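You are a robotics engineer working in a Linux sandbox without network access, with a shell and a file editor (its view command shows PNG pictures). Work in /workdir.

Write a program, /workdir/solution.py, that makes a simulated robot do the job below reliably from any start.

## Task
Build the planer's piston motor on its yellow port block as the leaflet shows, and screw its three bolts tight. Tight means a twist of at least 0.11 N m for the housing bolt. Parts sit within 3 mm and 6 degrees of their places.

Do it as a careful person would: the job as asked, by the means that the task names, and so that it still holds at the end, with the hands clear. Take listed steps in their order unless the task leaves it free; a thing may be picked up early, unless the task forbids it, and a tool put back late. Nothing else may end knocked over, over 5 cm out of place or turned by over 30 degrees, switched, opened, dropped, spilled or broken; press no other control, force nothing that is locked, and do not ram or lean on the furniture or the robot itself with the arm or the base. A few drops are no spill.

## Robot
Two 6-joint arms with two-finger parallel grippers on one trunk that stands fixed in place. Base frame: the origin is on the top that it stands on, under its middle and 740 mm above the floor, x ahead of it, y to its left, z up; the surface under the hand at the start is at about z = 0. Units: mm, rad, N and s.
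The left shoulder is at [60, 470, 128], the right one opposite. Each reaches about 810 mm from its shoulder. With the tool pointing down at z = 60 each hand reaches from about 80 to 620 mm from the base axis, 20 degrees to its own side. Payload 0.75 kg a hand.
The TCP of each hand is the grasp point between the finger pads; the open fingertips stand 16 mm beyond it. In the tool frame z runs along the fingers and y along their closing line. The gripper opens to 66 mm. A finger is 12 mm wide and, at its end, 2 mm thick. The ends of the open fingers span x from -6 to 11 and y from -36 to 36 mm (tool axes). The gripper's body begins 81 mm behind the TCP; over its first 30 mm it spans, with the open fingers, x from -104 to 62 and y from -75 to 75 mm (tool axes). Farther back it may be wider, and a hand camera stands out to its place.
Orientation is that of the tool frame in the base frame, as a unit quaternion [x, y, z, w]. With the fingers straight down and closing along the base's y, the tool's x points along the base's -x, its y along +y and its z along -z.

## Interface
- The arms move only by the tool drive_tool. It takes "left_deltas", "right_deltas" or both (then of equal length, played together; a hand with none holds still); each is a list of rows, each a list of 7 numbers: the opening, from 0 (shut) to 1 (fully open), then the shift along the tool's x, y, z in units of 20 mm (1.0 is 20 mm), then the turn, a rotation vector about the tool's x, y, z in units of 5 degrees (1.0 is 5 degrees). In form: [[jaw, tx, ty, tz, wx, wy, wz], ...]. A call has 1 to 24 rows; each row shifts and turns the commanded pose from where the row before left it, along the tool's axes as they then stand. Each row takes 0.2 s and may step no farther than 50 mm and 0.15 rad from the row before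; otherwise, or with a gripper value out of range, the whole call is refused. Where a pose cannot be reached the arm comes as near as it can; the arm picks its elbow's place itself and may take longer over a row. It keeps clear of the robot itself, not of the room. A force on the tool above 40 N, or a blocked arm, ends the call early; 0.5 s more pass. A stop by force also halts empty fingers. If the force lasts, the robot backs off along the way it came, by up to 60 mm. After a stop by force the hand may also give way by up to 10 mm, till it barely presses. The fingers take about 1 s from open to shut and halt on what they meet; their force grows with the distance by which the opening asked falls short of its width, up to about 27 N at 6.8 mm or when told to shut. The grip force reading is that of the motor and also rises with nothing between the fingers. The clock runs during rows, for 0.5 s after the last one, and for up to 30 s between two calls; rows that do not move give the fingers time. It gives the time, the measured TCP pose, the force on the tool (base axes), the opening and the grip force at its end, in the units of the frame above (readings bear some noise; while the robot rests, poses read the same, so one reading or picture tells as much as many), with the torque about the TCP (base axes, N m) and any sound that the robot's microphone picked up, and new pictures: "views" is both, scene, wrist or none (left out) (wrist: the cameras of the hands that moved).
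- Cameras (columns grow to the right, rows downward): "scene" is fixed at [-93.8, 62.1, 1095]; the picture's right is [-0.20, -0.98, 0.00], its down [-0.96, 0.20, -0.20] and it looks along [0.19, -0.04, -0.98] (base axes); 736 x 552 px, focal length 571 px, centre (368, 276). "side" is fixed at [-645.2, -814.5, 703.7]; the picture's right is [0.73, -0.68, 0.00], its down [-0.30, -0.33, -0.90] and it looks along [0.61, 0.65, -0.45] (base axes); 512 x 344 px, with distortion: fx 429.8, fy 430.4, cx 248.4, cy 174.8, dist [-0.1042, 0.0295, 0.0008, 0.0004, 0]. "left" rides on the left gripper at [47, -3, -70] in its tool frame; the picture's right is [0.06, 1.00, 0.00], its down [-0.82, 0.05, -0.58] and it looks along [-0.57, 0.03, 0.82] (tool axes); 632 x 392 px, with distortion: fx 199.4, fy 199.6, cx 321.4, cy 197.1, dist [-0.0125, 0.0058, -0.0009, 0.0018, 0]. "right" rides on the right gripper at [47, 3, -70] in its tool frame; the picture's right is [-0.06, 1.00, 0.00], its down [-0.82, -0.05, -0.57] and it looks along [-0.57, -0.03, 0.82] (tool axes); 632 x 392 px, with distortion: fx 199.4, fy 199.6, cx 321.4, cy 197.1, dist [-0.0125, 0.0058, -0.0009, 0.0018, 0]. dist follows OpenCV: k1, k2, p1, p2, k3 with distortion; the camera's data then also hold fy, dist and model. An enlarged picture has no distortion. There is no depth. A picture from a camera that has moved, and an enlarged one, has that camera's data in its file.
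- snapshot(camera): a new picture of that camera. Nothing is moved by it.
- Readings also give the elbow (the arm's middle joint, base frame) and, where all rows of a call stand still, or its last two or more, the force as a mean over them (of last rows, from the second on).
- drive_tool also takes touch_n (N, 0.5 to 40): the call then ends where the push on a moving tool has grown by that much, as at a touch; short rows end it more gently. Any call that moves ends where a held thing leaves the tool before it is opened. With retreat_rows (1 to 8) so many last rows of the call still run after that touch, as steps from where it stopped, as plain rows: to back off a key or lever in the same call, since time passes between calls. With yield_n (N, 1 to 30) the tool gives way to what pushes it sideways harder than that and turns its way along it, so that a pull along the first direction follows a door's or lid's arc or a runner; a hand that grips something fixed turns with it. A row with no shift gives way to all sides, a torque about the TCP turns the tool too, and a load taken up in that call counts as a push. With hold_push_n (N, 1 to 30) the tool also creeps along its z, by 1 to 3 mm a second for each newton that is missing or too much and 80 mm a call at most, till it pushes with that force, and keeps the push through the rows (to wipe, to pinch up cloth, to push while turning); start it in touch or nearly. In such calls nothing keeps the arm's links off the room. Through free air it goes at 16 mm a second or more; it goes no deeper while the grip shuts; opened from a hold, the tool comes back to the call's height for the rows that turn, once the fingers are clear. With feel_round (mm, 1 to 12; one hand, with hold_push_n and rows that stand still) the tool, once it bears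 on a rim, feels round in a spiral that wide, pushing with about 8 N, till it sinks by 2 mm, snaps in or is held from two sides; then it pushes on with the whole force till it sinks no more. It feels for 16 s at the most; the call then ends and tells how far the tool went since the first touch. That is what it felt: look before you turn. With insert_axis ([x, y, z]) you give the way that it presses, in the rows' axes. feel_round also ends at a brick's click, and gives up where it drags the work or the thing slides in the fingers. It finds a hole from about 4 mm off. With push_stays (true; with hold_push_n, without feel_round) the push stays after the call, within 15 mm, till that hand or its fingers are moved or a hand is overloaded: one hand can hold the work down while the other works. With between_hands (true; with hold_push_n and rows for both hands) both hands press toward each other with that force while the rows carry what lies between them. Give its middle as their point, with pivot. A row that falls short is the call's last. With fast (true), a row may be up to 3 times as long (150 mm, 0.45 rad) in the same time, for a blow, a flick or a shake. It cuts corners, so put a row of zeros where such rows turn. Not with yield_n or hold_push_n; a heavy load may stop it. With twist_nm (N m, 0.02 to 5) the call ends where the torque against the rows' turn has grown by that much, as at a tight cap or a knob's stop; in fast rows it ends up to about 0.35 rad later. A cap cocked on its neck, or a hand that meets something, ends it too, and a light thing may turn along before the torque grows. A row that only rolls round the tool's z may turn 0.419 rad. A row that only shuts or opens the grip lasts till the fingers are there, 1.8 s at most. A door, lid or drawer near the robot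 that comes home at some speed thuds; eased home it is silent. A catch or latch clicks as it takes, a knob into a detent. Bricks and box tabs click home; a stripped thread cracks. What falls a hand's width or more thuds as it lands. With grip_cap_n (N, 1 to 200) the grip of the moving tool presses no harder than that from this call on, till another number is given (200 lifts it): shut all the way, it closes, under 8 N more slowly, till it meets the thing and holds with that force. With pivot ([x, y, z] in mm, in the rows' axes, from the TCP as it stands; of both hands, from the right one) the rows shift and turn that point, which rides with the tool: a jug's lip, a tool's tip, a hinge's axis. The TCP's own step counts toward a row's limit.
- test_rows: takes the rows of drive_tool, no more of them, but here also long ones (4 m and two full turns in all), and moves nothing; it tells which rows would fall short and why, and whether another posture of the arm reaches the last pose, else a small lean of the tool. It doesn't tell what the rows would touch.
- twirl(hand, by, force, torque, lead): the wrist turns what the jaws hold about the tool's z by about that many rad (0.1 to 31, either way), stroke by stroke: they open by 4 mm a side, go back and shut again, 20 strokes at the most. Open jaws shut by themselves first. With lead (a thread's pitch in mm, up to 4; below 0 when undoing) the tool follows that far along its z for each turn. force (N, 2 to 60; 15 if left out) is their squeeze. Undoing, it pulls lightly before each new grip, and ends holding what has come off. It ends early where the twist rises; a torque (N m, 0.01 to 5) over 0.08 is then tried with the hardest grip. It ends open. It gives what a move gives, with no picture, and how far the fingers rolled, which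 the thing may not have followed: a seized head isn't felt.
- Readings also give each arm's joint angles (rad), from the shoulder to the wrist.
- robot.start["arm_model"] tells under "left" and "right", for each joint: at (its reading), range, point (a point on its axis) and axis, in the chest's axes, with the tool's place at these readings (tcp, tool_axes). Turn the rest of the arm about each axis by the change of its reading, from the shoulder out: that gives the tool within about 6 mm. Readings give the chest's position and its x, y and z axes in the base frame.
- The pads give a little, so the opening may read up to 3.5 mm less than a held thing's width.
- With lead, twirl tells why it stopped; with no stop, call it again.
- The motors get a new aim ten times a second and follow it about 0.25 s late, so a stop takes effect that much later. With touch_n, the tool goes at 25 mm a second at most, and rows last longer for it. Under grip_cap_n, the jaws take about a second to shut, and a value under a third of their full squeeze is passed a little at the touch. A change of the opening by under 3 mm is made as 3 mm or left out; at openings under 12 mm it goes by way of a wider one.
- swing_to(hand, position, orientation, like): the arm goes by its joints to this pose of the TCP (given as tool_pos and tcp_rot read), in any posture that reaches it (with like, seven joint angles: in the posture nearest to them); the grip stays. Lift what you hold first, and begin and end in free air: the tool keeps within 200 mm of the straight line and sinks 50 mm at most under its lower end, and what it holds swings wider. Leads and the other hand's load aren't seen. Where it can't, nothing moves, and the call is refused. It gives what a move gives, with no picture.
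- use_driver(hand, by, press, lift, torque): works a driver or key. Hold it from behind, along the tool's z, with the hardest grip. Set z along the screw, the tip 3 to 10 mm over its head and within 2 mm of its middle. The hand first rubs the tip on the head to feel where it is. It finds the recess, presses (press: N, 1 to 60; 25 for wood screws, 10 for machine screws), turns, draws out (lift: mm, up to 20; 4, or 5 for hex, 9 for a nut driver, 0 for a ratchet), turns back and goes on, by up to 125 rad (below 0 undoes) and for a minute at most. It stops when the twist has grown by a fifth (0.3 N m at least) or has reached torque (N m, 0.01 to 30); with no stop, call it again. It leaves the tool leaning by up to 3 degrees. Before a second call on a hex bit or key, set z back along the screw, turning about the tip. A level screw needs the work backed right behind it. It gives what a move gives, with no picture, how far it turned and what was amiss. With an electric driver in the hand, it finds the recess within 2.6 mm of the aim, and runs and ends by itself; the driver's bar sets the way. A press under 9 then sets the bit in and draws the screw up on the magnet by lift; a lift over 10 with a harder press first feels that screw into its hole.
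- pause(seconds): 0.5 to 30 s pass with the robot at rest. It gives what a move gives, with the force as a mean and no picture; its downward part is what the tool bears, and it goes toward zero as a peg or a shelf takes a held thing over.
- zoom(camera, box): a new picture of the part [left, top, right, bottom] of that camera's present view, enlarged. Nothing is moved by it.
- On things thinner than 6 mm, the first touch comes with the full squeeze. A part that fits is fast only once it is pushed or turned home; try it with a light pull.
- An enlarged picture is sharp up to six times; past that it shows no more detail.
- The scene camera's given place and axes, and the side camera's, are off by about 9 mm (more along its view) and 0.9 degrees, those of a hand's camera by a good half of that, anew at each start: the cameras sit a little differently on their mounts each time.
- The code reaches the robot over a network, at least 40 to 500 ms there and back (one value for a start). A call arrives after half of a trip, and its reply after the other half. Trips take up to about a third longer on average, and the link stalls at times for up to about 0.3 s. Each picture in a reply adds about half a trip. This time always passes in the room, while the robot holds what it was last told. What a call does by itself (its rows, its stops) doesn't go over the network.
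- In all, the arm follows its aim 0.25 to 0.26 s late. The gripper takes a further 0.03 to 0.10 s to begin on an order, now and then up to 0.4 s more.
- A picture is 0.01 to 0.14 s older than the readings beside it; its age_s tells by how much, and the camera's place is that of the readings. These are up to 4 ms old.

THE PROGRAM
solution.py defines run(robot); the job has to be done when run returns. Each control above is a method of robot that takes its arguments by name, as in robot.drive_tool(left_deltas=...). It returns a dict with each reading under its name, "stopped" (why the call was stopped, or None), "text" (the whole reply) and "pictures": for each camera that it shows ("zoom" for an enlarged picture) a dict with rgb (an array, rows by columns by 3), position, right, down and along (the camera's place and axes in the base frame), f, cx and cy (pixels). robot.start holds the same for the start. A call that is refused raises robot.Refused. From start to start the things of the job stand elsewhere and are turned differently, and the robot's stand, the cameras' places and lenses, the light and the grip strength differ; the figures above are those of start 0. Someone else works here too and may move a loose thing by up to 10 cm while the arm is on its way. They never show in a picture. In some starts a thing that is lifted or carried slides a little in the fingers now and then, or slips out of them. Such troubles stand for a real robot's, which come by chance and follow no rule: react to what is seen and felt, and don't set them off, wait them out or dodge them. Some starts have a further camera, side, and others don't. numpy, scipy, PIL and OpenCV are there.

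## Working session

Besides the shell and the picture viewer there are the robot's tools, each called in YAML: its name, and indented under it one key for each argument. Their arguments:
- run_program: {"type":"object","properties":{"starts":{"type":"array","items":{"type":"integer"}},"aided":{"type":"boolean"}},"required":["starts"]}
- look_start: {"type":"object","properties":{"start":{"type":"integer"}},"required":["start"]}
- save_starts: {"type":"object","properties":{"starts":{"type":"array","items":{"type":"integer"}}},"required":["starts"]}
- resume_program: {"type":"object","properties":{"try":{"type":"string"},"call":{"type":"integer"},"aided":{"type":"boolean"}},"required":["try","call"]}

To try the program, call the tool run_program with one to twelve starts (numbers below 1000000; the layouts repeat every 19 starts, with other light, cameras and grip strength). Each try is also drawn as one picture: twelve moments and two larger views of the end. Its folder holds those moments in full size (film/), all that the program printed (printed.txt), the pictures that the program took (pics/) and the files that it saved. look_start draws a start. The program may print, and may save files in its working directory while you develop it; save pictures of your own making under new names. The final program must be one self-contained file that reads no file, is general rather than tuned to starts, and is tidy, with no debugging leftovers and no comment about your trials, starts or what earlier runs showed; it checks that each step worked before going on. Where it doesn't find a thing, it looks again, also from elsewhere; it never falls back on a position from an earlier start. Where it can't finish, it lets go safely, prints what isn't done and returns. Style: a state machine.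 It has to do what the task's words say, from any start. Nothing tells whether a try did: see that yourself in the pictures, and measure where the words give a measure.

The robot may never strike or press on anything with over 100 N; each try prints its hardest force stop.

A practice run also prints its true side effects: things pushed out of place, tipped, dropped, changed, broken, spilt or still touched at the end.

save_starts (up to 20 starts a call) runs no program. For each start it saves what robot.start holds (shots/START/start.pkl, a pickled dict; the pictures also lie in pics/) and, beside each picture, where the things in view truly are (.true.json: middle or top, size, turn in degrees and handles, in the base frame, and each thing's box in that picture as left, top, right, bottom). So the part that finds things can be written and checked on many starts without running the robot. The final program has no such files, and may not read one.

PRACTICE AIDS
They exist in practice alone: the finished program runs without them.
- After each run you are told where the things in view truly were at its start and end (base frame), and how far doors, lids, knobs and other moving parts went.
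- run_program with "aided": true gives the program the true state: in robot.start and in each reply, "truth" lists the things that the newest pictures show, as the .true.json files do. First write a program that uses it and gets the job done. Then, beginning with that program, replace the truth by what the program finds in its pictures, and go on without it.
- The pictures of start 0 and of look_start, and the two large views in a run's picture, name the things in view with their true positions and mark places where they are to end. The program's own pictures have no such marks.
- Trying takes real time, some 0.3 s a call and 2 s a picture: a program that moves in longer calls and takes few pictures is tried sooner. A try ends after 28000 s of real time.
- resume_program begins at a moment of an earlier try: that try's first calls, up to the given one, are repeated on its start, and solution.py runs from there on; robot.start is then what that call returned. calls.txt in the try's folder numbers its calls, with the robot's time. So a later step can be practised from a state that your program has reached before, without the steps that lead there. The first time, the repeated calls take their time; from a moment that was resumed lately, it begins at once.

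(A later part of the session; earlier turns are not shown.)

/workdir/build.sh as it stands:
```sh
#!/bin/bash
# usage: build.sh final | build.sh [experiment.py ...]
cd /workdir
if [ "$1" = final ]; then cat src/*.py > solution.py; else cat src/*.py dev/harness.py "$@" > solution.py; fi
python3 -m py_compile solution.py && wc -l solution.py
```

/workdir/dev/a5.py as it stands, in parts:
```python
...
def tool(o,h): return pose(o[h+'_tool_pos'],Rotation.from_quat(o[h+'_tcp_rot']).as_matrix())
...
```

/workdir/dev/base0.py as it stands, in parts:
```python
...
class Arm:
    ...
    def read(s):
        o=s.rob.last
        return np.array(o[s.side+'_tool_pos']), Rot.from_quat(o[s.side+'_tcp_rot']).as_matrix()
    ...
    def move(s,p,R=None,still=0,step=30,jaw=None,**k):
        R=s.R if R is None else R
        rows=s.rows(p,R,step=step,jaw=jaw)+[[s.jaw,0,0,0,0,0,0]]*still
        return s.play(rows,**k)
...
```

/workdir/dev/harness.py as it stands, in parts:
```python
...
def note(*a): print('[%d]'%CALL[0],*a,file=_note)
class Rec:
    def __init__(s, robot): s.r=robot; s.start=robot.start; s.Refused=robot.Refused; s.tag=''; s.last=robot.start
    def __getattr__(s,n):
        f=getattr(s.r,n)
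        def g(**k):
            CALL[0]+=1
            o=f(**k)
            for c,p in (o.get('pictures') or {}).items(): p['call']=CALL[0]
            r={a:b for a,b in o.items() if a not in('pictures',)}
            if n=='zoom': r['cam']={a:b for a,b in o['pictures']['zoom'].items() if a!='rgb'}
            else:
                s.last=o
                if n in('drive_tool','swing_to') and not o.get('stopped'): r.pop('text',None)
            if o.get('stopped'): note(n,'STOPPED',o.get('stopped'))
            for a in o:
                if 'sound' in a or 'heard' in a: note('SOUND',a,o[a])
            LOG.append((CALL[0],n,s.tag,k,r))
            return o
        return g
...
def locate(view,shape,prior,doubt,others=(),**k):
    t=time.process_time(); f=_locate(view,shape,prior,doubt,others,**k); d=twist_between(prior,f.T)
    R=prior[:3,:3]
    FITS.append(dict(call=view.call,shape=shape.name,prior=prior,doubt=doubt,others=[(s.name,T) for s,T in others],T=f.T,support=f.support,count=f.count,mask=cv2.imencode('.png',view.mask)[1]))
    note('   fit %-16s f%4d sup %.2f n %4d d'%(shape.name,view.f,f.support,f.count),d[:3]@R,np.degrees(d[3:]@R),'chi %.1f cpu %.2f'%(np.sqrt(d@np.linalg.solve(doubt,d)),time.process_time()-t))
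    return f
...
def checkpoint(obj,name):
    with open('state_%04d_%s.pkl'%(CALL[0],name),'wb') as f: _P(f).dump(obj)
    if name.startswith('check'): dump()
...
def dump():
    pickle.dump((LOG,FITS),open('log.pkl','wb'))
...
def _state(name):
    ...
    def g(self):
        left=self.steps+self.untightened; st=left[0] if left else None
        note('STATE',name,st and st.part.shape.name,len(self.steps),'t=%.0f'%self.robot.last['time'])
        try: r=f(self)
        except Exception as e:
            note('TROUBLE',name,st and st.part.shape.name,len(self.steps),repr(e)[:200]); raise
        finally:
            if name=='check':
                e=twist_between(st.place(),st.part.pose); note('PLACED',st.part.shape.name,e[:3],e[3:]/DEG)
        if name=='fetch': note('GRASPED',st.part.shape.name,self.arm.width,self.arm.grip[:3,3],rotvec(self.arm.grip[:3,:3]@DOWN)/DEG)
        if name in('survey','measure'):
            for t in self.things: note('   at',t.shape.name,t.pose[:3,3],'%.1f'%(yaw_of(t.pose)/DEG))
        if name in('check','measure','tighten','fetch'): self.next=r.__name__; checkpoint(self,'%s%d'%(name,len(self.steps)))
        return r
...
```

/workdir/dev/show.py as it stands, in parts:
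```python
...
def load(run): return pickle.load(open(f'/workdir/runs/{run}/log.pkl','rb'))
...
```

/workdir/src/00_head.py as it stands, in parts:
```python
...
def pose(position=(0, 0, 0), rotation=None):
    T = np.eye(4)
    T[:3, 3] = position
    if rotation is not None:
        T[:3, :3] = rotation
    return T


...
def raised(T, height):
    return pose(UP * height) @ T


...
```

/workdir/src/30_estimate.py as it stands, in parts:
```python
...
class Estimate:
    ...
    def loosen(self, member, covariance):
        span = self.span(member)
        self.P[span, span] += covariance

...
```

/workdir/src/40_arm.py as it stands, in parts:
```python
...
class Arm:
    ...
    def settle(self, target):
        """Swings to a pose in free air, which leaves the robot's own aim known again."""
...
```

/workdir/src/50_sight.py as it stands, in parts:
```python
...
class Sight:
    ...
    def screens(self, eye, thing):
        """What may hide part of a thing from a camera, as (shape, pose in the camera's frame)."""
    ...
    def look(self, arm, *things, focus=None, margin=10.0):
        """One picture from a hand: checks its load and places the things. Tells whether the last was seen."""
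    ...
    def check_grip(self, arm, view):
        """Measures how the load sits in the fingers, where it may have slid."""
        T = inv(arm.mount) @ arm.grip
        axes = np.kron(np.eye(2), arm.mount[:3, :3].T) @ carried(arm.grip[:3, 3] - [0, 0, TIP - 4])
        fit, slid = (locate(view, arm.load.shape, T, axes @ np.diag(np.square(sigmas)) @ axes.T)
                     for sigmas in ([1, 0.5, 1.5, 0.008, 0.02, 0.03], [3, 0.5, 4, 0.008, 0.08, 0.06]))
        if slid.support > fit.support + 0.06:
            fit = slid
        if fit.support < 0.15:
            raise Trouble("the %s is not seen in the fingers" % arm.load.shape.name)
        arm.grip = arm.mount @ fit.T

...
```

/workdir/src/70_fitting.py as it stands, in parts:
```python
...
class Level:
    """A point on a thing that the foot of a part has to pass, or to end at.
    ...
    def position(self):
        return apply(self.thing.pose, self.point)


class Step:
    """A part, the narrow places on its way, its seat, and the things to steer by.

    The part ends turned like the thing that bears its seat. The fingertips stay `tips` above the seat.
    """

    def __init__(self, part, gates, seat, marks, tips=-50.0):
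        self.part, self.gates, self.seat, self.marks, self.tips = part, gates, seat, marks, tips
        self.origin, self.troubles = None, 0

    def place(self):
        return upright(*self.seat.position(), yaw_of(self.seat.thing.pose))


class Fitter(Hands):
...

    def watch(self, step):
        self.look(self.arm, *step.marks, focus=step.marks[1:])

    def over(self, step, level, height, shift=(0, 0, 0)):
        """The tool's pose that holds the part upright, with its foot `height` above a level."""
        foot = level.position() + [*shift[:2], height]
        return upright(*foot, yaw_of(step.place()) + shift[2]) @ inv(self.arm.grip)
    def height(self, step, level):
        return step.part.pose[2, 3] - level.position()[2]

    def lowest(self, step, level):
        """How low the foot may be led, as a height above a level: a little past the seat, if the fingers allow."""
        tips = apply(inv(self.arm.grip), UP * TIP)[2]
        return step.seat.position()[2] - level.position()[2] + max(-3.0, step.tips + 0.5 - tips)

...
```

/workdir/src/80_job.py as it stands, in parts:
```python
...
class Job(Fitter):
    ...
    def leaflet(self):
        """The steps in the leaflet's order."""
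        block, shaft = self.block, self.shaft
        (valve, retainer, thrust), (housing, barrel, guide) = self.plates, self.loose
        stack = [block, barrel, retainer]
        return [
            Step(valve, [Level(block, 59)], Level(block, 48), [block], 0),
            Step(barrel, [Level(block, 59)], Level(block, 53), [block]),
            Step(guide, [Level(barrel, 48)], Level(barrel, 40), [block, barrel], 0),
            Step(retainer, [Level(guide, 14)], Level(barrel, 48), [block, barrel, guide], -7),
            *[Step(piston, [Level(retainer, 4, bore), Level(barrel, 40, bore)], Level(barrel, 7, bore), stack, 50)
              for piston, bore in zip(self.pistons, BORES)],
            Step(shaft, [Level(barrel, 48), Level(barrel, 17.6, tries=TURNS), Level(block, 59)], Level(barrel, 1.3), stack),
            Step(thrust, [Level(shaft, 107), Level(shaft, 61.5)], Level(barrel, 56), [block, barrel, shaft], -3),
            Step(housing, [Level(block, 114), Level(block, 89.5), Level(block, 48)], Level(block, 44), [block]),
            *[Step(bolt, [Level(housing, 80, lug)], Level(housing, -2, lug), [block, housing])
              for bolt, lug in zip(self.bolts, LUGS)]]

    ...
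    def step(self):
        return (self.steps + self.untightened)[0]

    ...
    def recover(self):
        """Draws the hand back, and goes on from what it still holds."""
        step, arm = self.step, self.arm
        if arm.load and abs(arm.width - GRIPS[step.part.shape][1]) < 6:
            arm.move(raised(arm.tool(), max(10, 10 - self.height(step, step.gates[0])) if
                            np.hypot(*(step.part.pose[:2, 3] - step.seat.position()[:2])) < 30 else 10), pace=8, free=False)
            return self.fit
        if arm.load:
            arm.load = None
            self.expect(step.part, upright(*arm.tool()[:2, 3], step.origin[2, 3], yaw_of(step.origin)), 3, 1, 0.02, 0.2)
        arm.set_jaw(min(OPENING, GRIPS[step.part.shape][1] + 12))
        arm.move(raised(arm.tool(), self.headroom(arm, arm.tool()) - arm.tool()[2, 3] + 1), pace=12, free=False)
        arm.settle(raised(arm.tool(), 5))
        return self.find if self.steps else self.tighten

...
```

View /workdir/runs/025_start1/film.png

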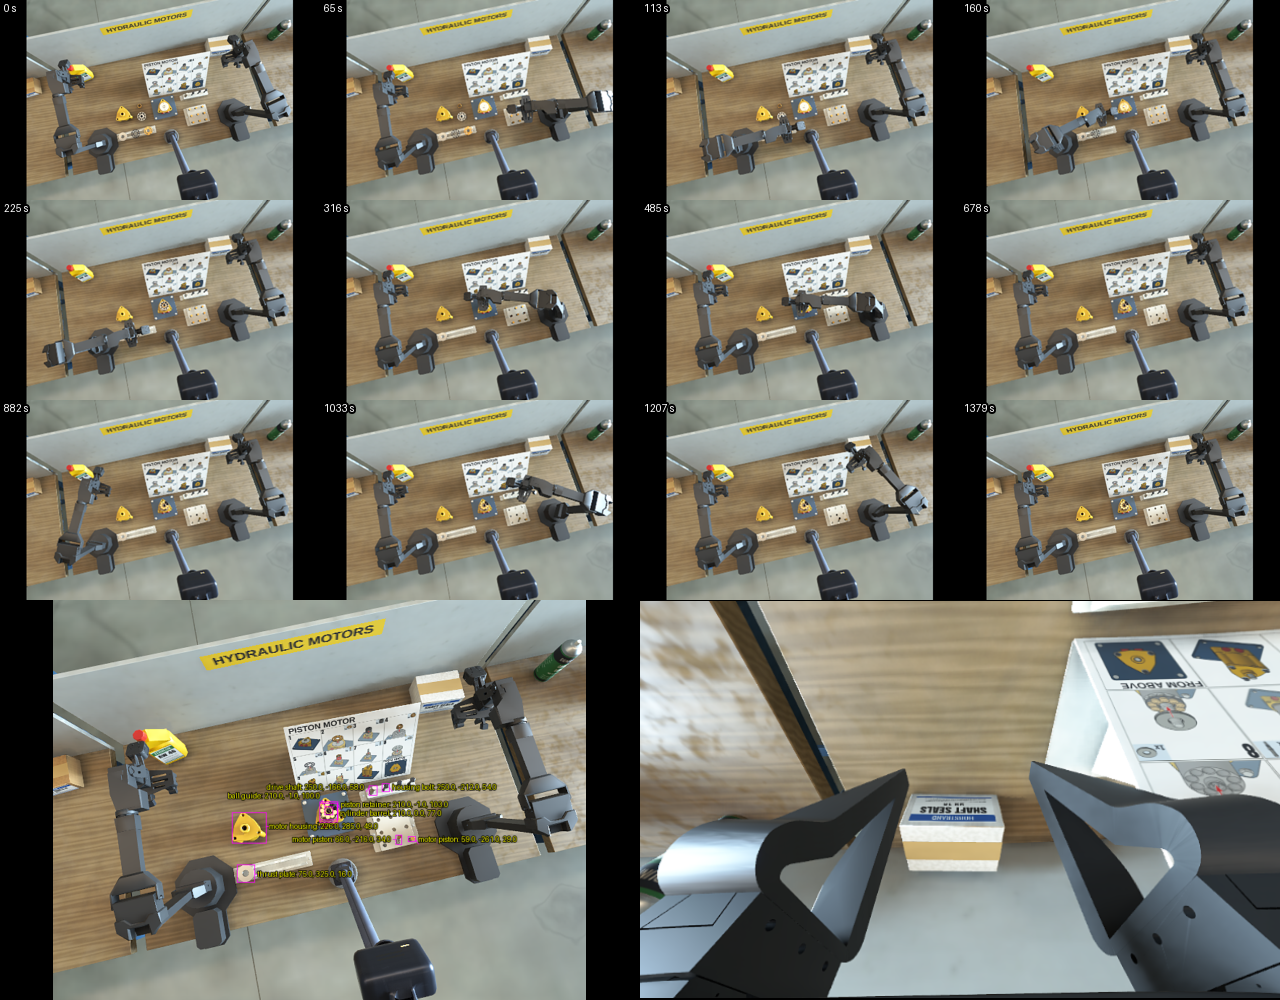

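```bash
cd /workdir && awk -F'[][]' '$2>=632 && $2<=688' runs/025_start12/notes.txt | cut -c1-160; awk -F'[][]' '$2>=572 && $2<=604' runs/025_start13/notes.txt | grep -v "fit port" | cut -c1-160 | tail -32
```

```text
[632]   mv r n 1 dq [ 0  0  4  0 -5  0] mm [-0.9 -0.5 -0.8] tcp [ 246.1 -308.7  112.6] 
[633]   mv r n 1 dq [ 0  0  0  0 -5  0] mm [-0.2 -0.2  0.1] tcp [ 246.8 -308.4  112.8] 
[635]    fit housing bolt     f 572 sup 0.55 n  412 d [-0.54  0.11 -1.16] [-1.1   0.45 -0.37] chi 2.4 cpu 0.08
[635]    fit housing bolt     f 572 sup 0.56 n  414 d [-0.59 -0.56 -1.5 ] [-1.67  0.5  -0.67] chi 1.3 cpu 0.06
[636]   mv r n 6 dq [   0  -50 -102  -14  149   32] mm [-0.6 -0.6  1.1] tcp [ 247.3 -308.9  155.4] contact
[636] GRASPED housing bolt 11.9 [ 19.62   0.53 110.25] [ 9.58 10.03 90.41]
[636] STATE fit housing bolt 1 t=1108
[637]   mv r n 17 dq [ 689  577 -945 -122  276  738] mm [-0.5  1.  -1.6] tcp [183.3 -43.2 253.5] 
[638]    fit housing bolt     f 451 sup 0.76 n  413 d [-0.32 -1.68 -0.26] [-1.14  0.17 -0.09] chi 1.1 cpu 0.08
[638]    fit housing bolt     f 451 sup 0.77 n  413 d [-0.33 -1.7  -0.41] [-1.22  0.18 -0.27] chi 0.4 cpu 0.06
[638] SLID housing bolt [ 1.69  0.35 -0.11] [-0.16  1.14  0.12]
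[638]    fit port block       f 451 sup 0.47 n  466 d [ 8.6  -4.1   1.21] [-0.24 -0.47 -0.43] chi 1.2 cpu 0.98
[638]    fit motor housing    f 451 sup 0.55 n  690 d [ 0.15  0.09 -0.79] [-0.43  0.23 -0.49] chi 2.8 cpu 0.14
[639]   mv r n 2 dq [-16 -18  70  -2 -67 -10] mm [ 1.9 -0.4  0.4] tcp [185.6 -45.1 239.7] 
[639]  h insert z123 [ 2.18 -0.44  4.41] F [-0.3, -2.5, -3.1]
[640]   mv r n 1 dq [ 0  0  7  7 -5 -5] mm [0.6 0.4 1.5] tcp [184.8 -44.4 239.2] 
[641]   mv r n 1 dq [ 0  0  4  3 -1  0] mm [0.6 0.4 1.1] tcp [184.7 -44.4 238.8] 
[642]   mv r n 1 dq [0 0 0 2 3 0] mm [0.3 0.1 0. ] tcp [184.4 -44.8 238.7] 
[643]    fit housing bolt     f 448 sup 0.78 n  412 d [-0.03 -0.23 -0.02] [-0.14  0.02  0.12] chi 0.2 cpu 0.08
[643]    fit housing bolt     f 448 sup 0.77 n  412 d [-0.03 -0.23 -0.03] [-0.14  0.02  0.18] chi 0.2 cpu 0.06
[643]    fit port block       f 448 sup 0.80 n  290 d [-0.07 -0.7   0.43] [-0.02 -0.01  0.13] chi 1.3 cpu 0.12
[643]    fit motor housing    f 448 sup 0.58 n  760 d [-0.26 -0.4   0.26] [-0.19  0.17 -0.53] chi 3.2 cpu 0.11
[644]   mv r n 1 dq [0 0 0 1 1 5] mm [-0.1 -0.9  0.3] tcp [183.8 -45.6 238.8] 
[645]   mv r n 1 dq [ 0  0  4  1 -9  5] mm [0.3 0.7 1.5] tcp [184.3 -43.9 239.2] 
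[646]   mv r n 1 dq [0 0 4 1 0 0] mm [ 0.1 -0.2  0.9] tcp [184.  -44.8 238.7] 
[647]   mv r n 4 dq [  2  -2  36  -2 -35  -1] mm [0.9 0.4 0.2] tcp [184.5 -44.2 229. ] contact
[647]  h enter z123 [ 1.03  0.52 -6.29] F [-0.6, -1.0, -1.0]
[647]  h enter z41 [ 0.24  0.14 75.71] F [-0.6, -1.0, -1.0]
[648]   mv r n 3 dq [  0   1  43   0 -42   1] mm [ 0.4  0.8 -0.2] tcp [184.7 -43.4 215.8] contact
[648]  h sink z41 [-0.24  1.15 62.5 ] F [-0.2, -0.6, -0.7]
[649]   mv r n 3 dq [  3  -1  44  -6 -43   3] mm [0.5 0.8 2. ] tcp [184.8 -43.4 204.7] contact
[649]  h sink z41 [-0.03  1.37 51.49] F [0.9, 3.5, 1.6]
[650]   mv r n 4 dq [  3   3  45  -5 -46   0] mm [ 0.1  0.8 -0.2] tcp [184.5 -43.5 189.5] contact
[650]  h sink z41 [ 0.1   0.71 36.17] F [-0.7, -1.7, -2.5]
[651]   mv r n 3 dq [ -1   3  40   2 -43  -6] mm [1.  0.7 0.8] tcp [185.4 -43.5 177.4] contact
[651]  h sink z41 [ 0.95  0.57 24.1 ] F [0.7, -1.4, -1.3]
[652]   mv r n 3 dq [  2   4  42   1 -48  -2] mm [0.6 0.8 0.1] tcp [185.  -43.5 163.6] contact
[652]  h sink z41 [ 0.28  0.75 10.29] F [0.5, 2.7, 0.5]
[653] drive_tool STOPPED stopped in row 6 (right hand): the force on the tool passed its limit at 40 N (the readings are from after the stop); the commanded pos
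[653] TROUBLE fit housing bolt 1 Trouble('stopped in row 6 (right hand): the force on the tool passed its limit at 40 N (the readings are from after the stop); 
[653] STATE recover housing bolt 1 t=1142
[654]   mv r n 12 dq [   0  -24 -277   -7  299   22] mm [-0.7  0.2  9.2] tcp [184.8 -43.9 254.4] contact
[654] STATE fit housing bolt 1 t=1146
[655]   mv r n 3 dq [  4   6 -13  -5  20  17] mm [-0.1 -0.7  9.3] tcp [183.5 -45.2 264.4] 
[656]    fit housing bolt     f 424 sup 0.75 n  423 d [ 0.29 -3.19 -1.79] [-1.26 -0.15  0.33] chi 2.1 cpu 0.08
[656]    fit housing bolt     f 424 sup 0.75 n  424 d [ 0.3  -3.23 -1.88] [-1.32 -0.15  0.48] chi 0.7 cpu 0.07
[656] SLID housing bolt [ 3.52 -0.24  0.98] [ 0.05  1.25 -0.36]
[656]    fit port block       f 424 sup 0.81 n  291 d [1.24 1.42 0.97] [ 0.18 -0.26  0.26] chi 1.4 cpu 0.38
[656]    fit motor housing    f 424 sup 0.59 n  687 d [ 0.41  0.38 -1.25] [-0.19  0.06  0.12] chi 1.7 cpu 0.13
[657]   mv r n 3 dq [ -2  -1  80   6 -82   6] mm [0.8 1.3 9. ] tcp [184.4 -42.5 249.9] 
[657]  h insert z123 [ 1.06  3.03 13.04] F [-0.2, -3.1, -3.0]
[658]   mv r n 3 dq [  3   2  28  -4 -16   8] mm [0.8 1.3 7. ] tcp [184.4 -42.5 246.9] contact
[658]  h sink z123 [ 1.5   2.82 10.01] F [0.2, 0.8, -1.2]
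[658] TROUBLE fit housing bolt 1 Trouble('the housing bolt is held up')
[658] STATE recover housing bolt 1 t=1153
[659]   mv r n 2 dq [  0   3 -37   0  34   3] mm [ 1.3 -0.4  6.8] tcp [185.7 -42.9 263.7] contact
[659] STATE fit housing bolt 1 t=1155
[660]   mv r n 3 dq [ 5  6 11 -2  3 27] mm [ 1.2 -0.   8.2] tcp [184.8 -43.9 265.1] 
[661]    fit housing bolt     f 420 sup 0.76 n  426 d [ 0.08  0.05 -0.13] [-0.   -0.07  0.13] chi 0.2 cpu 0.07
[661]    fit housing bolt     f 420 sup 0.76 n  426 d [ 0.08  0.05 -0.13] [-0.   -0.07  0.2 ] chi 0.1 cpu 0.06
[661]    fit port block       f 420 sup 0.78 n  335 d [-0.95 -0.97  0.18] [-0.06  0.03  0.01] chi 1.6 cpu 0.11
[661]    fit motor housing    f 420 sup 0.57 n  719 d [-0.09 -0.17 -0.2 ] [-0.15  0.2  -0.07] chi 1.5 cpu 0.11
[662]   mv r n 4 dq [  2   2  76   3 -60   9] mm [-0.   0.5  3.9] tcp [183.7 -43.5 245. ] 
[662]  h insert z123 [0.06 1.18 7.97] F [-0.3, 1.5, 0.2]
[663]   mv r n 1 dq [ 1  1 14 -3 -9  8] mm [0.  0.2 3.6] tcp [183.7 -43.8 243.7] contact
[663]  h sink z123 [0.45 0.72 6.63] F [-1.0, -1.9, -2.8]
[664]   mv r n 1 dq [  0   0  13   0 -10  10] mm [1.  0.7 3.2] tcp [184.6 -43.5 242.8] 
[665]   mv r n 1 dq [ 0  0 10  1 -4  9] mm [ 0.  -0.2  2.6] tcp [184.1 -44.5 242.1] 
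[666]   mv r n 1 dq [ 0  0  9  0 -8  8] mm [-0.   0.1  1.9] tcp [184.1 -44.3 241.4] 
[667]   mv r n 1 dq [ 0  0  6 -1 -5 12] mm [-0.   0.1  2.1] tcp [184.2 -44.3 241.6] 
[668]   mv r n 1 dq [ 0  0  7  0 -5 10] mm [0.2 0.5 2.5] tcp [184.4 -44.  242. ] 
[669]   mv r n 1 dq [ 0  0  8  0 -4  0] mm [-0.3  1.   2.2] tcp [183.9 -43.6 241.7] 
[670]   mv r n 1 dq [ 0  0  6 -3 -1  0] mm [-0.4  0.7  0.8] tcp [183.9 -44.  240.3] 
[671]    fit housing bolt     f 439 sup 0.76 n  426 d [ 0.06 -0.08  0.02] [-0.07 -0.01  0.03] chi 0.1 cpu 0.08
[671]    fit housing bolt     f 439 sup 0.76 n  426 d [ 0.06 -0.08  0.02] [-0.08 -0.01  0.05] chi 0.1 cpu 0.05
[671]    fit port block       f 439 sup 0.79 n  292 d [ 0.21 -0.67  0.66] [ 0.03  0.02 -0.04] chi 1.1 cpu 0.15
[671]    fit motor housing    f 439 sup 0.56 n  700 d [ 0.27  0.01 -0.18] [-0.03 -0.04  0.04] chi 0.9 cpu 0.11
[672]   mv r n 1 dq [ 0  0  0 -4  3  4] mm [-0.6 -0.3  0.2] tcp [183.4 -44.6 240.3] 
[673]   mv r n 1 dq [ 0  0  0 -2 -2  4] mm [-0.5 -0.2  0.1] tcp [183.5 -44.5 240.4] 
[674]   mv r n 1 dq [ 0  0  0 -2 -1  4] mm [-0.5  0.1  0.1] tcp [183.5 -44.3 240.6] 
[675]   mv r n 1 dq [ 4  0  0 -8 -1  9] mm [ 0.1 -0.3  0.1] tcp [183.5 -44.5 240.7] 
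[676]   mv r n 4 dq [ -1   1  32   4 -32  -7] mm [ 1.1 -0.9 -1.1] tcp [184.8 -44.8 229.4] contact
[676]  h enter z123 [ 1.16 -0.76 -7.63] F [0.3, 1.0, -1.8]
[676]  h enter z41 [ 0.4  -1.04 74.37] F [0.3, 1.0, -1.8]
[677]   mv r n 3 dq [  2   4  37   0 -41   0] mm [ 0.7 -0.4  2.2] tcp [185.1 -44.1 218.7] contact
[677]  h sink z41 [ 0.61  0.17 63.7 ] F [-1.3, -2.2, -2.5]
[678]   mv r n 4 dq [  3   6  41  -1 -43  -4] mm [0.4 0.  3.1] tcp [184.9 -43.7 206.6] contact
[678]  h sink z41 [ 0.75  0.92 51.6 ] F [-0.5, -2.2, -1.9]
[679]   mv r n 4 dq [  1  10  39   1 -40  -2] mm [-0.   0.3  4.1] tcp [184.4 -43.4 194.7] contact
[679]  h sink z41 [ 0.05  1.77 39.75] F [1.0, 1.3, 0.1]
[680]   mv r n 4 dq [  2  14  36  -3 -38   1] mm [ 0.3 -1.1  1.7] tcp [184.7 -44.8 179.4] contact
[680]  h sink z41 [ 0.51 -0.5  24.41] F [-2.0, -2.6, -3.7]
[681]   mv r n 3 dq [  1  15  28   1 -37  -2] mm [0.4 0.4 3.6] tcp [184.8 -43.3 168.5] contact
[681]  h sink z41 [ 0.4   0.94 13.5 ] F [-0.9, -1.5, -1.3]
[682]   mv r n 4 dq [  1  12  39   0 -47   1] mm [0.6 0.3 3.4] tcp [185.  -43.5 155.3] contact
[682]  h sink z41 [1.   0.62 0.34] F [0.3, -0.7, -1.2]
[683]    fit housing bolt     f 357 sup 0.20 n  438 d [ 0.95 -0.77 -0.59] [ 0.25 -0.56  0.89] chi 1.6 cpu 0.08
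[683]    fit housing bolt     f 357 sup 0.20 n  438 d [ 1.52  1.09 -0.27] [ 1.49 -0.92  2.09] chi 1.2 cpu 0.06
[683]    fit port block       f 357 sup 0.75 n  244 d [ 0.76 -1.68  0.23] [-0.08  0.03 -0.15] chi 2.1 cpu 0.15
[683]    fit motor housing    f 357 sup 0.55 n  593 d [-0.04 -0.59  1.06] [ 0.14 -0.05  0.41] chi 2.8 cpu 0.09
[683]  h insert z41 [ 1.13  1.36 -0.45] F [0.3, -0.7, -1.2]
[686]   mv r n 5 dq [   0  -21 -101   -4  122   11] mm [1.2 1.1 4.2] tcp [185.8 -41.  198. ] contact
[686] STATE check housing bolt 1 t=1201
[687]    fit port block       f 562 sup 0.75 n  305 d [-0.54  0.68  0.72] [ 0.18  0.04 -0.08] chi 1.4 cpu 0.36
[687]    fit motor housing    f 562 sup 0.50 n  485 d [ 0.06  0.02 -0.09] [ 0.1  -0.16  0.47] chi 2.9 cpu 0.13
[687]    fit housing bolt     f 562 sup 0.59 n  363 d [-0.02  0.45  0.41] [ 0.94 -0.16 -0.55] chi 0.9 cpu 0.15
[687] PLACED housing bolt [-0.1   0.43  0.46] [ 0.39 -0.06  0.37]
[687] STATE tighten housing bolt 0 t=1201
[589]  h insert z124 [-0.35 -0.3   3.89] F [-2.0, -2.9, -2.9]
[590]    fit housing bolt     f 360 sup 0.60 n  416 d [ 0.1  -0.02 -0.11] [-0.09 -0.04  0.13] chi 0.2 cpu 0.07
[590]    fit housing bolt     f 360 sup 0.60 n  416 d [ 0.1  -0.01 -0.15] [-0.11 -0.05  0.18] chi 0.1 cpu 0.04
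[590]    fit motor housing    f 360 sup 0.59 n  782 d [ 0.49 -0.29  0.34] [ 0.02 -0.08 -0.08] chi 1.3 cpu 0.11
[591]   mv r n 1 dq [ 0  0  0  0 -3  4] mm [0.5 0.7 1.4] tcp [260.3  -5.7 240.6] 
[592]   mv r n 1 dq [ 0  0  7  2 -2  0] mm [-0.4 -0.1 -0.2] tcp [259.3  -6.3 238. ] 
[593]   mv r n 3 dq [ -1  -4  35   0 -32  -5] mm [0.3 0.3 0.5] tcp [260.1  -5.9 229.6] contact
[593]  h enter z124 [ 0.35  0.3  -6.02] F [-0.8, -3.3, -4.0]
[593]  h enter z42 [ 0.53  0.84 75.98] F [-0.8, -3.3, -4.0]
[594]   mv r n 3 dq [  0  -8  57   1 -48  -8] mm [0.2 0.1 0.3] tcp [259.8  -6.7 216.8] contact
[594]  h sink z42 [ 0.52  0.24 63.14] F [1.4, 0.2, -0.9]
[595]   mv r n 3 dq [  0  -1  46   2 -42  -4] mm [0.3 0.5 0.5] tcp [259.8  -6.2 203.8] contact
[595]  h sink z42 [ 0.55  0.89 50.19] F [-0.6, -1.7, -2.9]
[596]   mv r n 3 dq [  0   1  43   2 -40  -4] mm [0.4 0.9 0.2] tcp [259.9  -5.8 190.4] contact
[596]  h sink z42 [ 0.6   1.18 36.73] F [-0.3, -0.5, -0.7]
[597]   mv r n 3 dq [ -1   1  43   3 -40  -7] mm [ 0.4  0.5 -0.1] tcp [259.9  -6.2 176.8] contact
[597]  h sink z42 [ 0.6   0.57 23.2 ] F [1.4, 3.1, -0.2]
[598]   mv r n 3 dq [  0   3  39   3 -40  -7] mm [ 0.7  1.2 -0.6] tcp [260.3  -5.5 163.3] contact
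[598]  h sink z42 [0.78 1.44 9.63] F [2.0, 3.4, -0.1]
[599]   mv r n 3 dq [  0   2  39   1 -39  -7] mm [2.5 1.2 2.3] tcp [262.   -5.5 152.9] contact
[599]  h sink z42 [ 3.03  1.13 -0.71] F [1.0, -0.7, -1.4]
[600]    fit housing bolt     f 307 sup 0.19 n  418 d [ 3.47 -0.2  -0.32] [-0.15 -2.03  2.91] chi 3.3 cpu 0.07
[600]    fit housing bolt     f 307 sup 0.20 n  423 d [ 5.65 -1.22 -0.16] [-0.92 -3.29  8.34] chi 3.6 cpu 0.05
[600] SLID housing bolt [ 0.23 -3.47  0.29] [ 1.2   0.1  -3.34]
[600]    fit motor housing    f 307 sup 0.48 n  769 d [ 0.64 -0.12  1.26] [ 0.1  -0.11  0.04] chi 2.1 cpu 0.26
[600]  h insert z42 [ 4.61  1.54 -1.56] F [1.0, -0.7, -1.4]
[603]   mv r n 5 dq [   0  -11 -111   -4  121   13] mm [-0.1  0.3  1.8] tcp [259.6  -4.4 193.3] contact
[603] STATE check housing bolt 3 t=1120
[604]    fit motor housing    f 539 sup 0.41 n  470 d [ 0.17 -0.2  -0.07] [-0.19 -0.02  0.01] chi 1.2 cpu 0.19
[604]    fit housing bolt     f 539 sup 0.60 n  369 d [0.1  1.14 0.79] [ 0.77  0.18 -3.  ] chi 2.1 cpu 0.13
[604] PLACED housing bolt [-0.02  1.07  0.96] [0.31 0.08 0.7 ]
[604] STATE fetch housing bolt 2 t=1120
```

```bash
cd /workdir && cat > /tmp/a.py <<'E'
import pickle,numpy as np
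np.set_printoptions(linewidth=200,suppress=True,precision=2)
L,F=pickle.load(open('/workdir/runs/025_start12/log.pkl','rb'))
for e in L:
    if e[0] in (652,653,654):
        print(e[0],e[1]); print(np.array(e[3]['right_deltas'])[:9]*[1,20,20,20,5,5,5]); print({k:v for k,v in e[4].items() if 'left' not in k and 'chest' not in k})
E
python3 /tmp/a.py; cat runs/025_start12/printed.txt; tail -3 runs/025_start12/calls.txt
```

```text
652 drive_tool
[[ 0.    0.93  0.9   6.74 -0.41  0.93 -0.12]
 [ 0.    1.82  1.01  6.29 -0.11  0.18 -0.08]
 [ 0.    1.36  0.53  4.47 -0.01 -0.03 -0.04]
 [ 0.    1.37  0.53  4.47 -0.01 -0.03 -0.03]
 [ 0.    0.    0.    0.    0.    0.   -0.  ]
 [ 0.    0.    0.    0.    0.    0.   -0.  ]
 [ 0.   -2.43 -2.41 -9.12  0.5  -1.05  0.19]]
{'stopped': None, 'time': 1139.8, 'right_tool_pos': [183.3, -33.4, 160.4], 'right_tcp_rot': [-0.701, 0.702, 0.073, 0.1], 'right_force': [0.5, 2.7, 0.5], 'right_ft_torque': [0.05, -0.02, 0.01], 'right_grip_width': 11.9, 'right_grasp_force': 32.2, 'right_joint angles': [1.281, 0.175, 0.0, 1.593, 0.038, 1.127, -0.302], 'right_elbow': [92.2, -364.1, 412.9], "right joints allow a turn about the tool's z of": [3.316, -2.618]}
653 drive_tool
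[[ 0.    1.5   0.66  7.36 -0.37  0.95 -0.12]
 [ 0.    1.89  0.73  6.04 -0.    0.21 -0.02]
 [ 0.    1.32  0.41  4.24  0.05 -0.02 -0.01]
 [ 0.    1.32  0.42  4.24  0.05 -0.02 -0.01]
 [ 0.    0.    0.    0.   -0.   -0.    0.  ]
 [ 0.    0.    0.    0.   -0.   -0.    0.  ]
 [ 0.   -2.97 -1.66 -9.03  0.25 -1.13  0.08]]
{'stopped': 'stopped in row 6 (right hand): the force on the tool passed its limit at 40 N (the readings are from after the stop); the commanded pose is now the measured one', 'text': "time: 1141.6\nleft_tool_pos: [355.2, 461.2, 241.7]\nleft_tcp_rot: [0.009, 0.999, -0.033, 0.036]\nleft_force: [0.1, -1.3, -0.3]\nleft_ft_torque: [-0.01, -0.01, -0.02]\nleft_grip_width: 39.2\nleft_grasp_force: 0.1\nleft_joint angles: [-0.017, -0.257, 0.0, 1.803, 0.07, 1.527, -0.037]\nleft_elbow: [42.0, 470.0, 433.0]\nright_tool_pos: [183.7, -34.2, 150.3]\nright_tcp_rot: [-0.699, 0.704, 0.073, 0.099]\nright_force: [0.9, -1.6, -1.3]\nright_ft_torque: [0.13, 0.08, -0.02]\nright_grip_width: 11.9\nright_grasp_force: 32.2\nright_joint angles: [1.279, 0.182, 0.0, 1.62, 0.037, 1.096, -0.298]\nright_elbow: [92.1, -362.0, 411.9]\nright joints allow a turn about the tool's z of: [3.316, -2.618]\nchest position: [-0.1, 0.1, 127.9]\nchest axes: [[1.0, 0.0, 0.0], [0.0, 1.0, 0.0], [0.0, 0.0, 1.0]]\nstops so far: 1, the hardest at 40 N\nstopped in row 6 (right hand): the force on the tool passed its limit at 40 N (the readings are from after the stop); the commanded pose is now the measured one", 'time': 1141.6, 'right_tool_pos': [183.7, -34.2, 150.3], 'right_tcp_rot': [-0.699, 0.704, 0.073, 0.099], 'right_force': [0.9, -1.6, -1.3], 'right_ft_torque': [0.13, 0.08, -0.02], 'right_grip_width': 11.9, 'right_grasp_force': 32.2, 'right_joint angles': [1.279, 0.182, 0.0, 1.62, 0.037, 1.096, -0.298], 'right_elbow':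 [92.1, -362.0, 411.9], "right joints allow a turn about the tool's z of": [3.316, -2.618], 'stops so far': '1, the hardest at 40 N', 'stopped in row 6 (right hand)': 'the force on the tool passed its limit at 40 N (the readings are from after the stop); the commanded pose is now the measured one'}
654 drive_tool
[[  0.    -8.83  -1.44 -19.84   0.56  -2.33  -0.65]
 [  0.    -2.41  -0.48  -9.3    0.09  -0.21   0.04]
 [  0.    -1.82  -0.29  -7.48   0.01  -0.     0.04]
 [  0.    -1.81  -0.3   -7.48   0.01  -0.     0.04]
 [  0.    -1.81  -0.3   -7.48   0.01   0.     0.04]
 [  0.    -1.8   -0.31  -7.47   0.01   0.     0.05]
 [  0.    -1.8   -0.31  -7.47   0.01   0.     0.05]
 [  0.    -1.79  -0.32  -7.46   0.02   0.     0.05]
 [  0.    -1.79  -0.33  -7.46   0.02   0.     0.05]]
{'stopped': None, 'time': 1145.5, 'right_tool_pos': [183.8, -33.5, 251.4], 'right_tcp_rot': [-0.701, 0.701, 0.077, 0.107], 'right_force': [-1.4, -2.1, -2.5], 'right_ft_torque': [0.12, -0.09, 0.01], 'right_grip_width': 11.9, 'right_grasp_force': 32.3, 'right_joint angles': [1.279, 0.15, 0.0, 1.326, 0.033, 1.405, -0.291], 'right_elbow': [90.1, -371.0, 416.1], "right joints allow a turn about the tool's z of": [3.316, -2.618], 'stops so far': '1, the hardest at 40 N'}
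Trouble: stopped in row 6 (right hand): the force on the tool passed its limit at 40 N (the readings are from after the stop); the commanded pose is now the measured one
Trouble: the housing bolt is held up
The motor is built and its bolts are tight.
calls 1024 wall 2323 cpu 207
1022 1961.7 s zoom
1023 1968.8 s drive_tool
1024 1969.7 s drive_tool
```

```bash
cd /workdir && cp -r src dev/src_025 && python3 - <<'E'
import re
def sub(f,a,b):
    s=open(f).read(); assert s.count(a)==1,(f,a,s.count(a)); open(f,'w').write(s.replace(a,b))
sub('src/70_fitting.py','''    The part ends turned like the thing that bears its seat. The fingertips stay `tips` above the seat.
    """

    def __init__(self, part, gates, seat, marks, tips=-50.0):
        self.part, self.gates, self.seat, self.marks, self.tips = part, gates, seat, marks, tips
''','''    The part ends turned like the thing that bears its seat. It is led until its foot is `end` above
    the seat, but the fingertips stay `tips` above it.
    """

    def __init__(self, part, gates, seat, marks, tips=-50.0, end=-3.0):
        self.part, self.gates, self.seat, self.marks = part, gates, seat, marks
        self.tips, self.end = tips, end
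''')
sub('src/70_fitting.py','max(-3.0, step.tips + 0.5 - tips)','max(step.end, step.tips + 0.5 - tips)')
sub('src/80_job.py','Level(housing, -2, lug), [block, housing])','Level(housing, -2, lug), [block, housing], 83, 3.5)')
sub('src/50_sight.py','''        fit, slid = (locate(view, arm.load.shape, T, axes @ np.diag(np.square(sigmas)) @ axes.T)
''','''        screens = self.screens(arm, arm.load)
        fit, slid = (locate(view, arm.load.shape, T, axes @ np.diag(np.square(sigmas)) @ axes.T, screens)
''')
sub('src/70_fitting.py','''    def watch(self, step):
        self.look(self.arm, *step.marks, focus=step.marks[1:])
''','''    def watch(self, step):
        """Looks at the held part and at the things to steer by, which may have been nudged."""
        for mark in step.marks[1:]:
            self.estimate.loosen(mark, np.diag(np.square([0.1, 0.1, 0.03, 0.001, 0.001, 0.005])))
        self.look(self.arm, *step.marks, focus=step.marks[1:])
''')
sub('src/80_job.py','''            arm.move(raised(arm.tool(), max(10, 10 - self.height(step, step.gates[0])) if
                            np.hypot(*(step.part.pose[:2, 3] - step.seat.position()[:2])) < 30 else 10), pace=8, free=False)
''','''            arm.move(raised(arm.tool(), max(10, 20 - self.height(step, step.gates[0])) if
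                            np.hypot(*(step.part.pose[:2, 3] - step.seat.position()[:2])) < 30 else 10), pace=8, free=False)
            arm.settle(raised(arm.tool(), 5))
''')
sub('dev/harness.py','''            for a in o:
''','''            if o.get('truth'): log_truth(o['truth'])
            for a in o:
''')
sub('dev/harness.py','class Rec:','''TR={}
def log_truth(tr):
    for t in tr:
        k=t.get('name'); v={a:b for a,b in t.items() if a in('middle','top','turn','turn_deg','yaw_deg')}
        key=(k,str(v))
        if key not in TR: TR[key]=1; note('     truth',k,v)
class Rec:''')
sub('dev/harness.py','''            note('TROUBLE',name,st and st.part.shape.name,len(self.steps),repr(e)[:200]); raise
''','''            note('TROUBLE',name,st and st.part.shape.name,len(self.steps),repr(e)[:200]); self.next='recover'; checkpoint(self,'trouble%d'%len(self.steps)); dump(); raise
''')
E
ls shots | head -3; ls shots/0/pics; head -c 900 shots/0/pics/*scene.true.json
```

```text
0
1
10
000_left.json
000_left.png
000_left.true.json
000_right.json
000_right.png
000_right.true.json
000_scene.json
000_scene.png
000_scene.true.json
000_side.json
000_side.png
000_side.true.json
{"time_s": 0.0, "things": [{"name": "valve plate", "centre": [75.0, 145.0, 16.0], "size": [59.0, 59.0, 5.0], "yaw": -70.0, "tilt": 0, "foot_top_z": [13.0, 18.0], "box": [288, 286, 319, 318]}, {"name": "cylinder barrel", "centre": [175.0, 179.0, 24.0], "size": [60.0, 60.0, 48.0], "yaw": -86.0, "tilt": 0, "foot_top_z": [0.0, 48.0], "box": [259, 236, 293, 271]}, {"name": "ball guide", "centre": [295.0, 129.0, 7.0], "size": [29.0, 29.0, 14.0], "yaw": -108.0, "tilt": 0, "foot_top_z": [0.0, 14.0], "box": [285, 185, 300, 200]}, {"name": "piston retainer", "centre": [75.0, 235.0, 15.0], "size": [60.0, 60.0, 4.0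], "yaw": -90.0, "tilt": 0, "foot_top_z": [13.0, 17.0], "box": [240, 295, 272, 327]}, {"name": "motor piston", "centre": [59.0, -169.0, 29.0], "size": [14.0, 14.0, 49.0], "yaw": -90.0, "tilt": 0, "foot_top_z": [4.0, 53.0], "box": [465, 270, 476, 281]}, {"name": "motor piston", "centre": [5
```

```bash
cd /workdir && python3 - <<'E'
def sub(f,a,b):
    s=open(f).read(); assert s.count(a)==1,(f,a,s.count(a)); open(f,'w').write(s.replace(a,b))
sub('dev/harness.py',"""    for t in tr:
        k=t.get('name'); v={a:b for a,b in t.items() if a in('middle','top','turn','turn_deg','yaw_deg')}
""","""    for t in (tr['things'] if isinstance(tr,dict) else tr):
        k=t.get('name'); v=[t.get(a) for a in('centre','yaw','tilt')]
""")
E
./build.sh
```

```text
1594 solution.py
```

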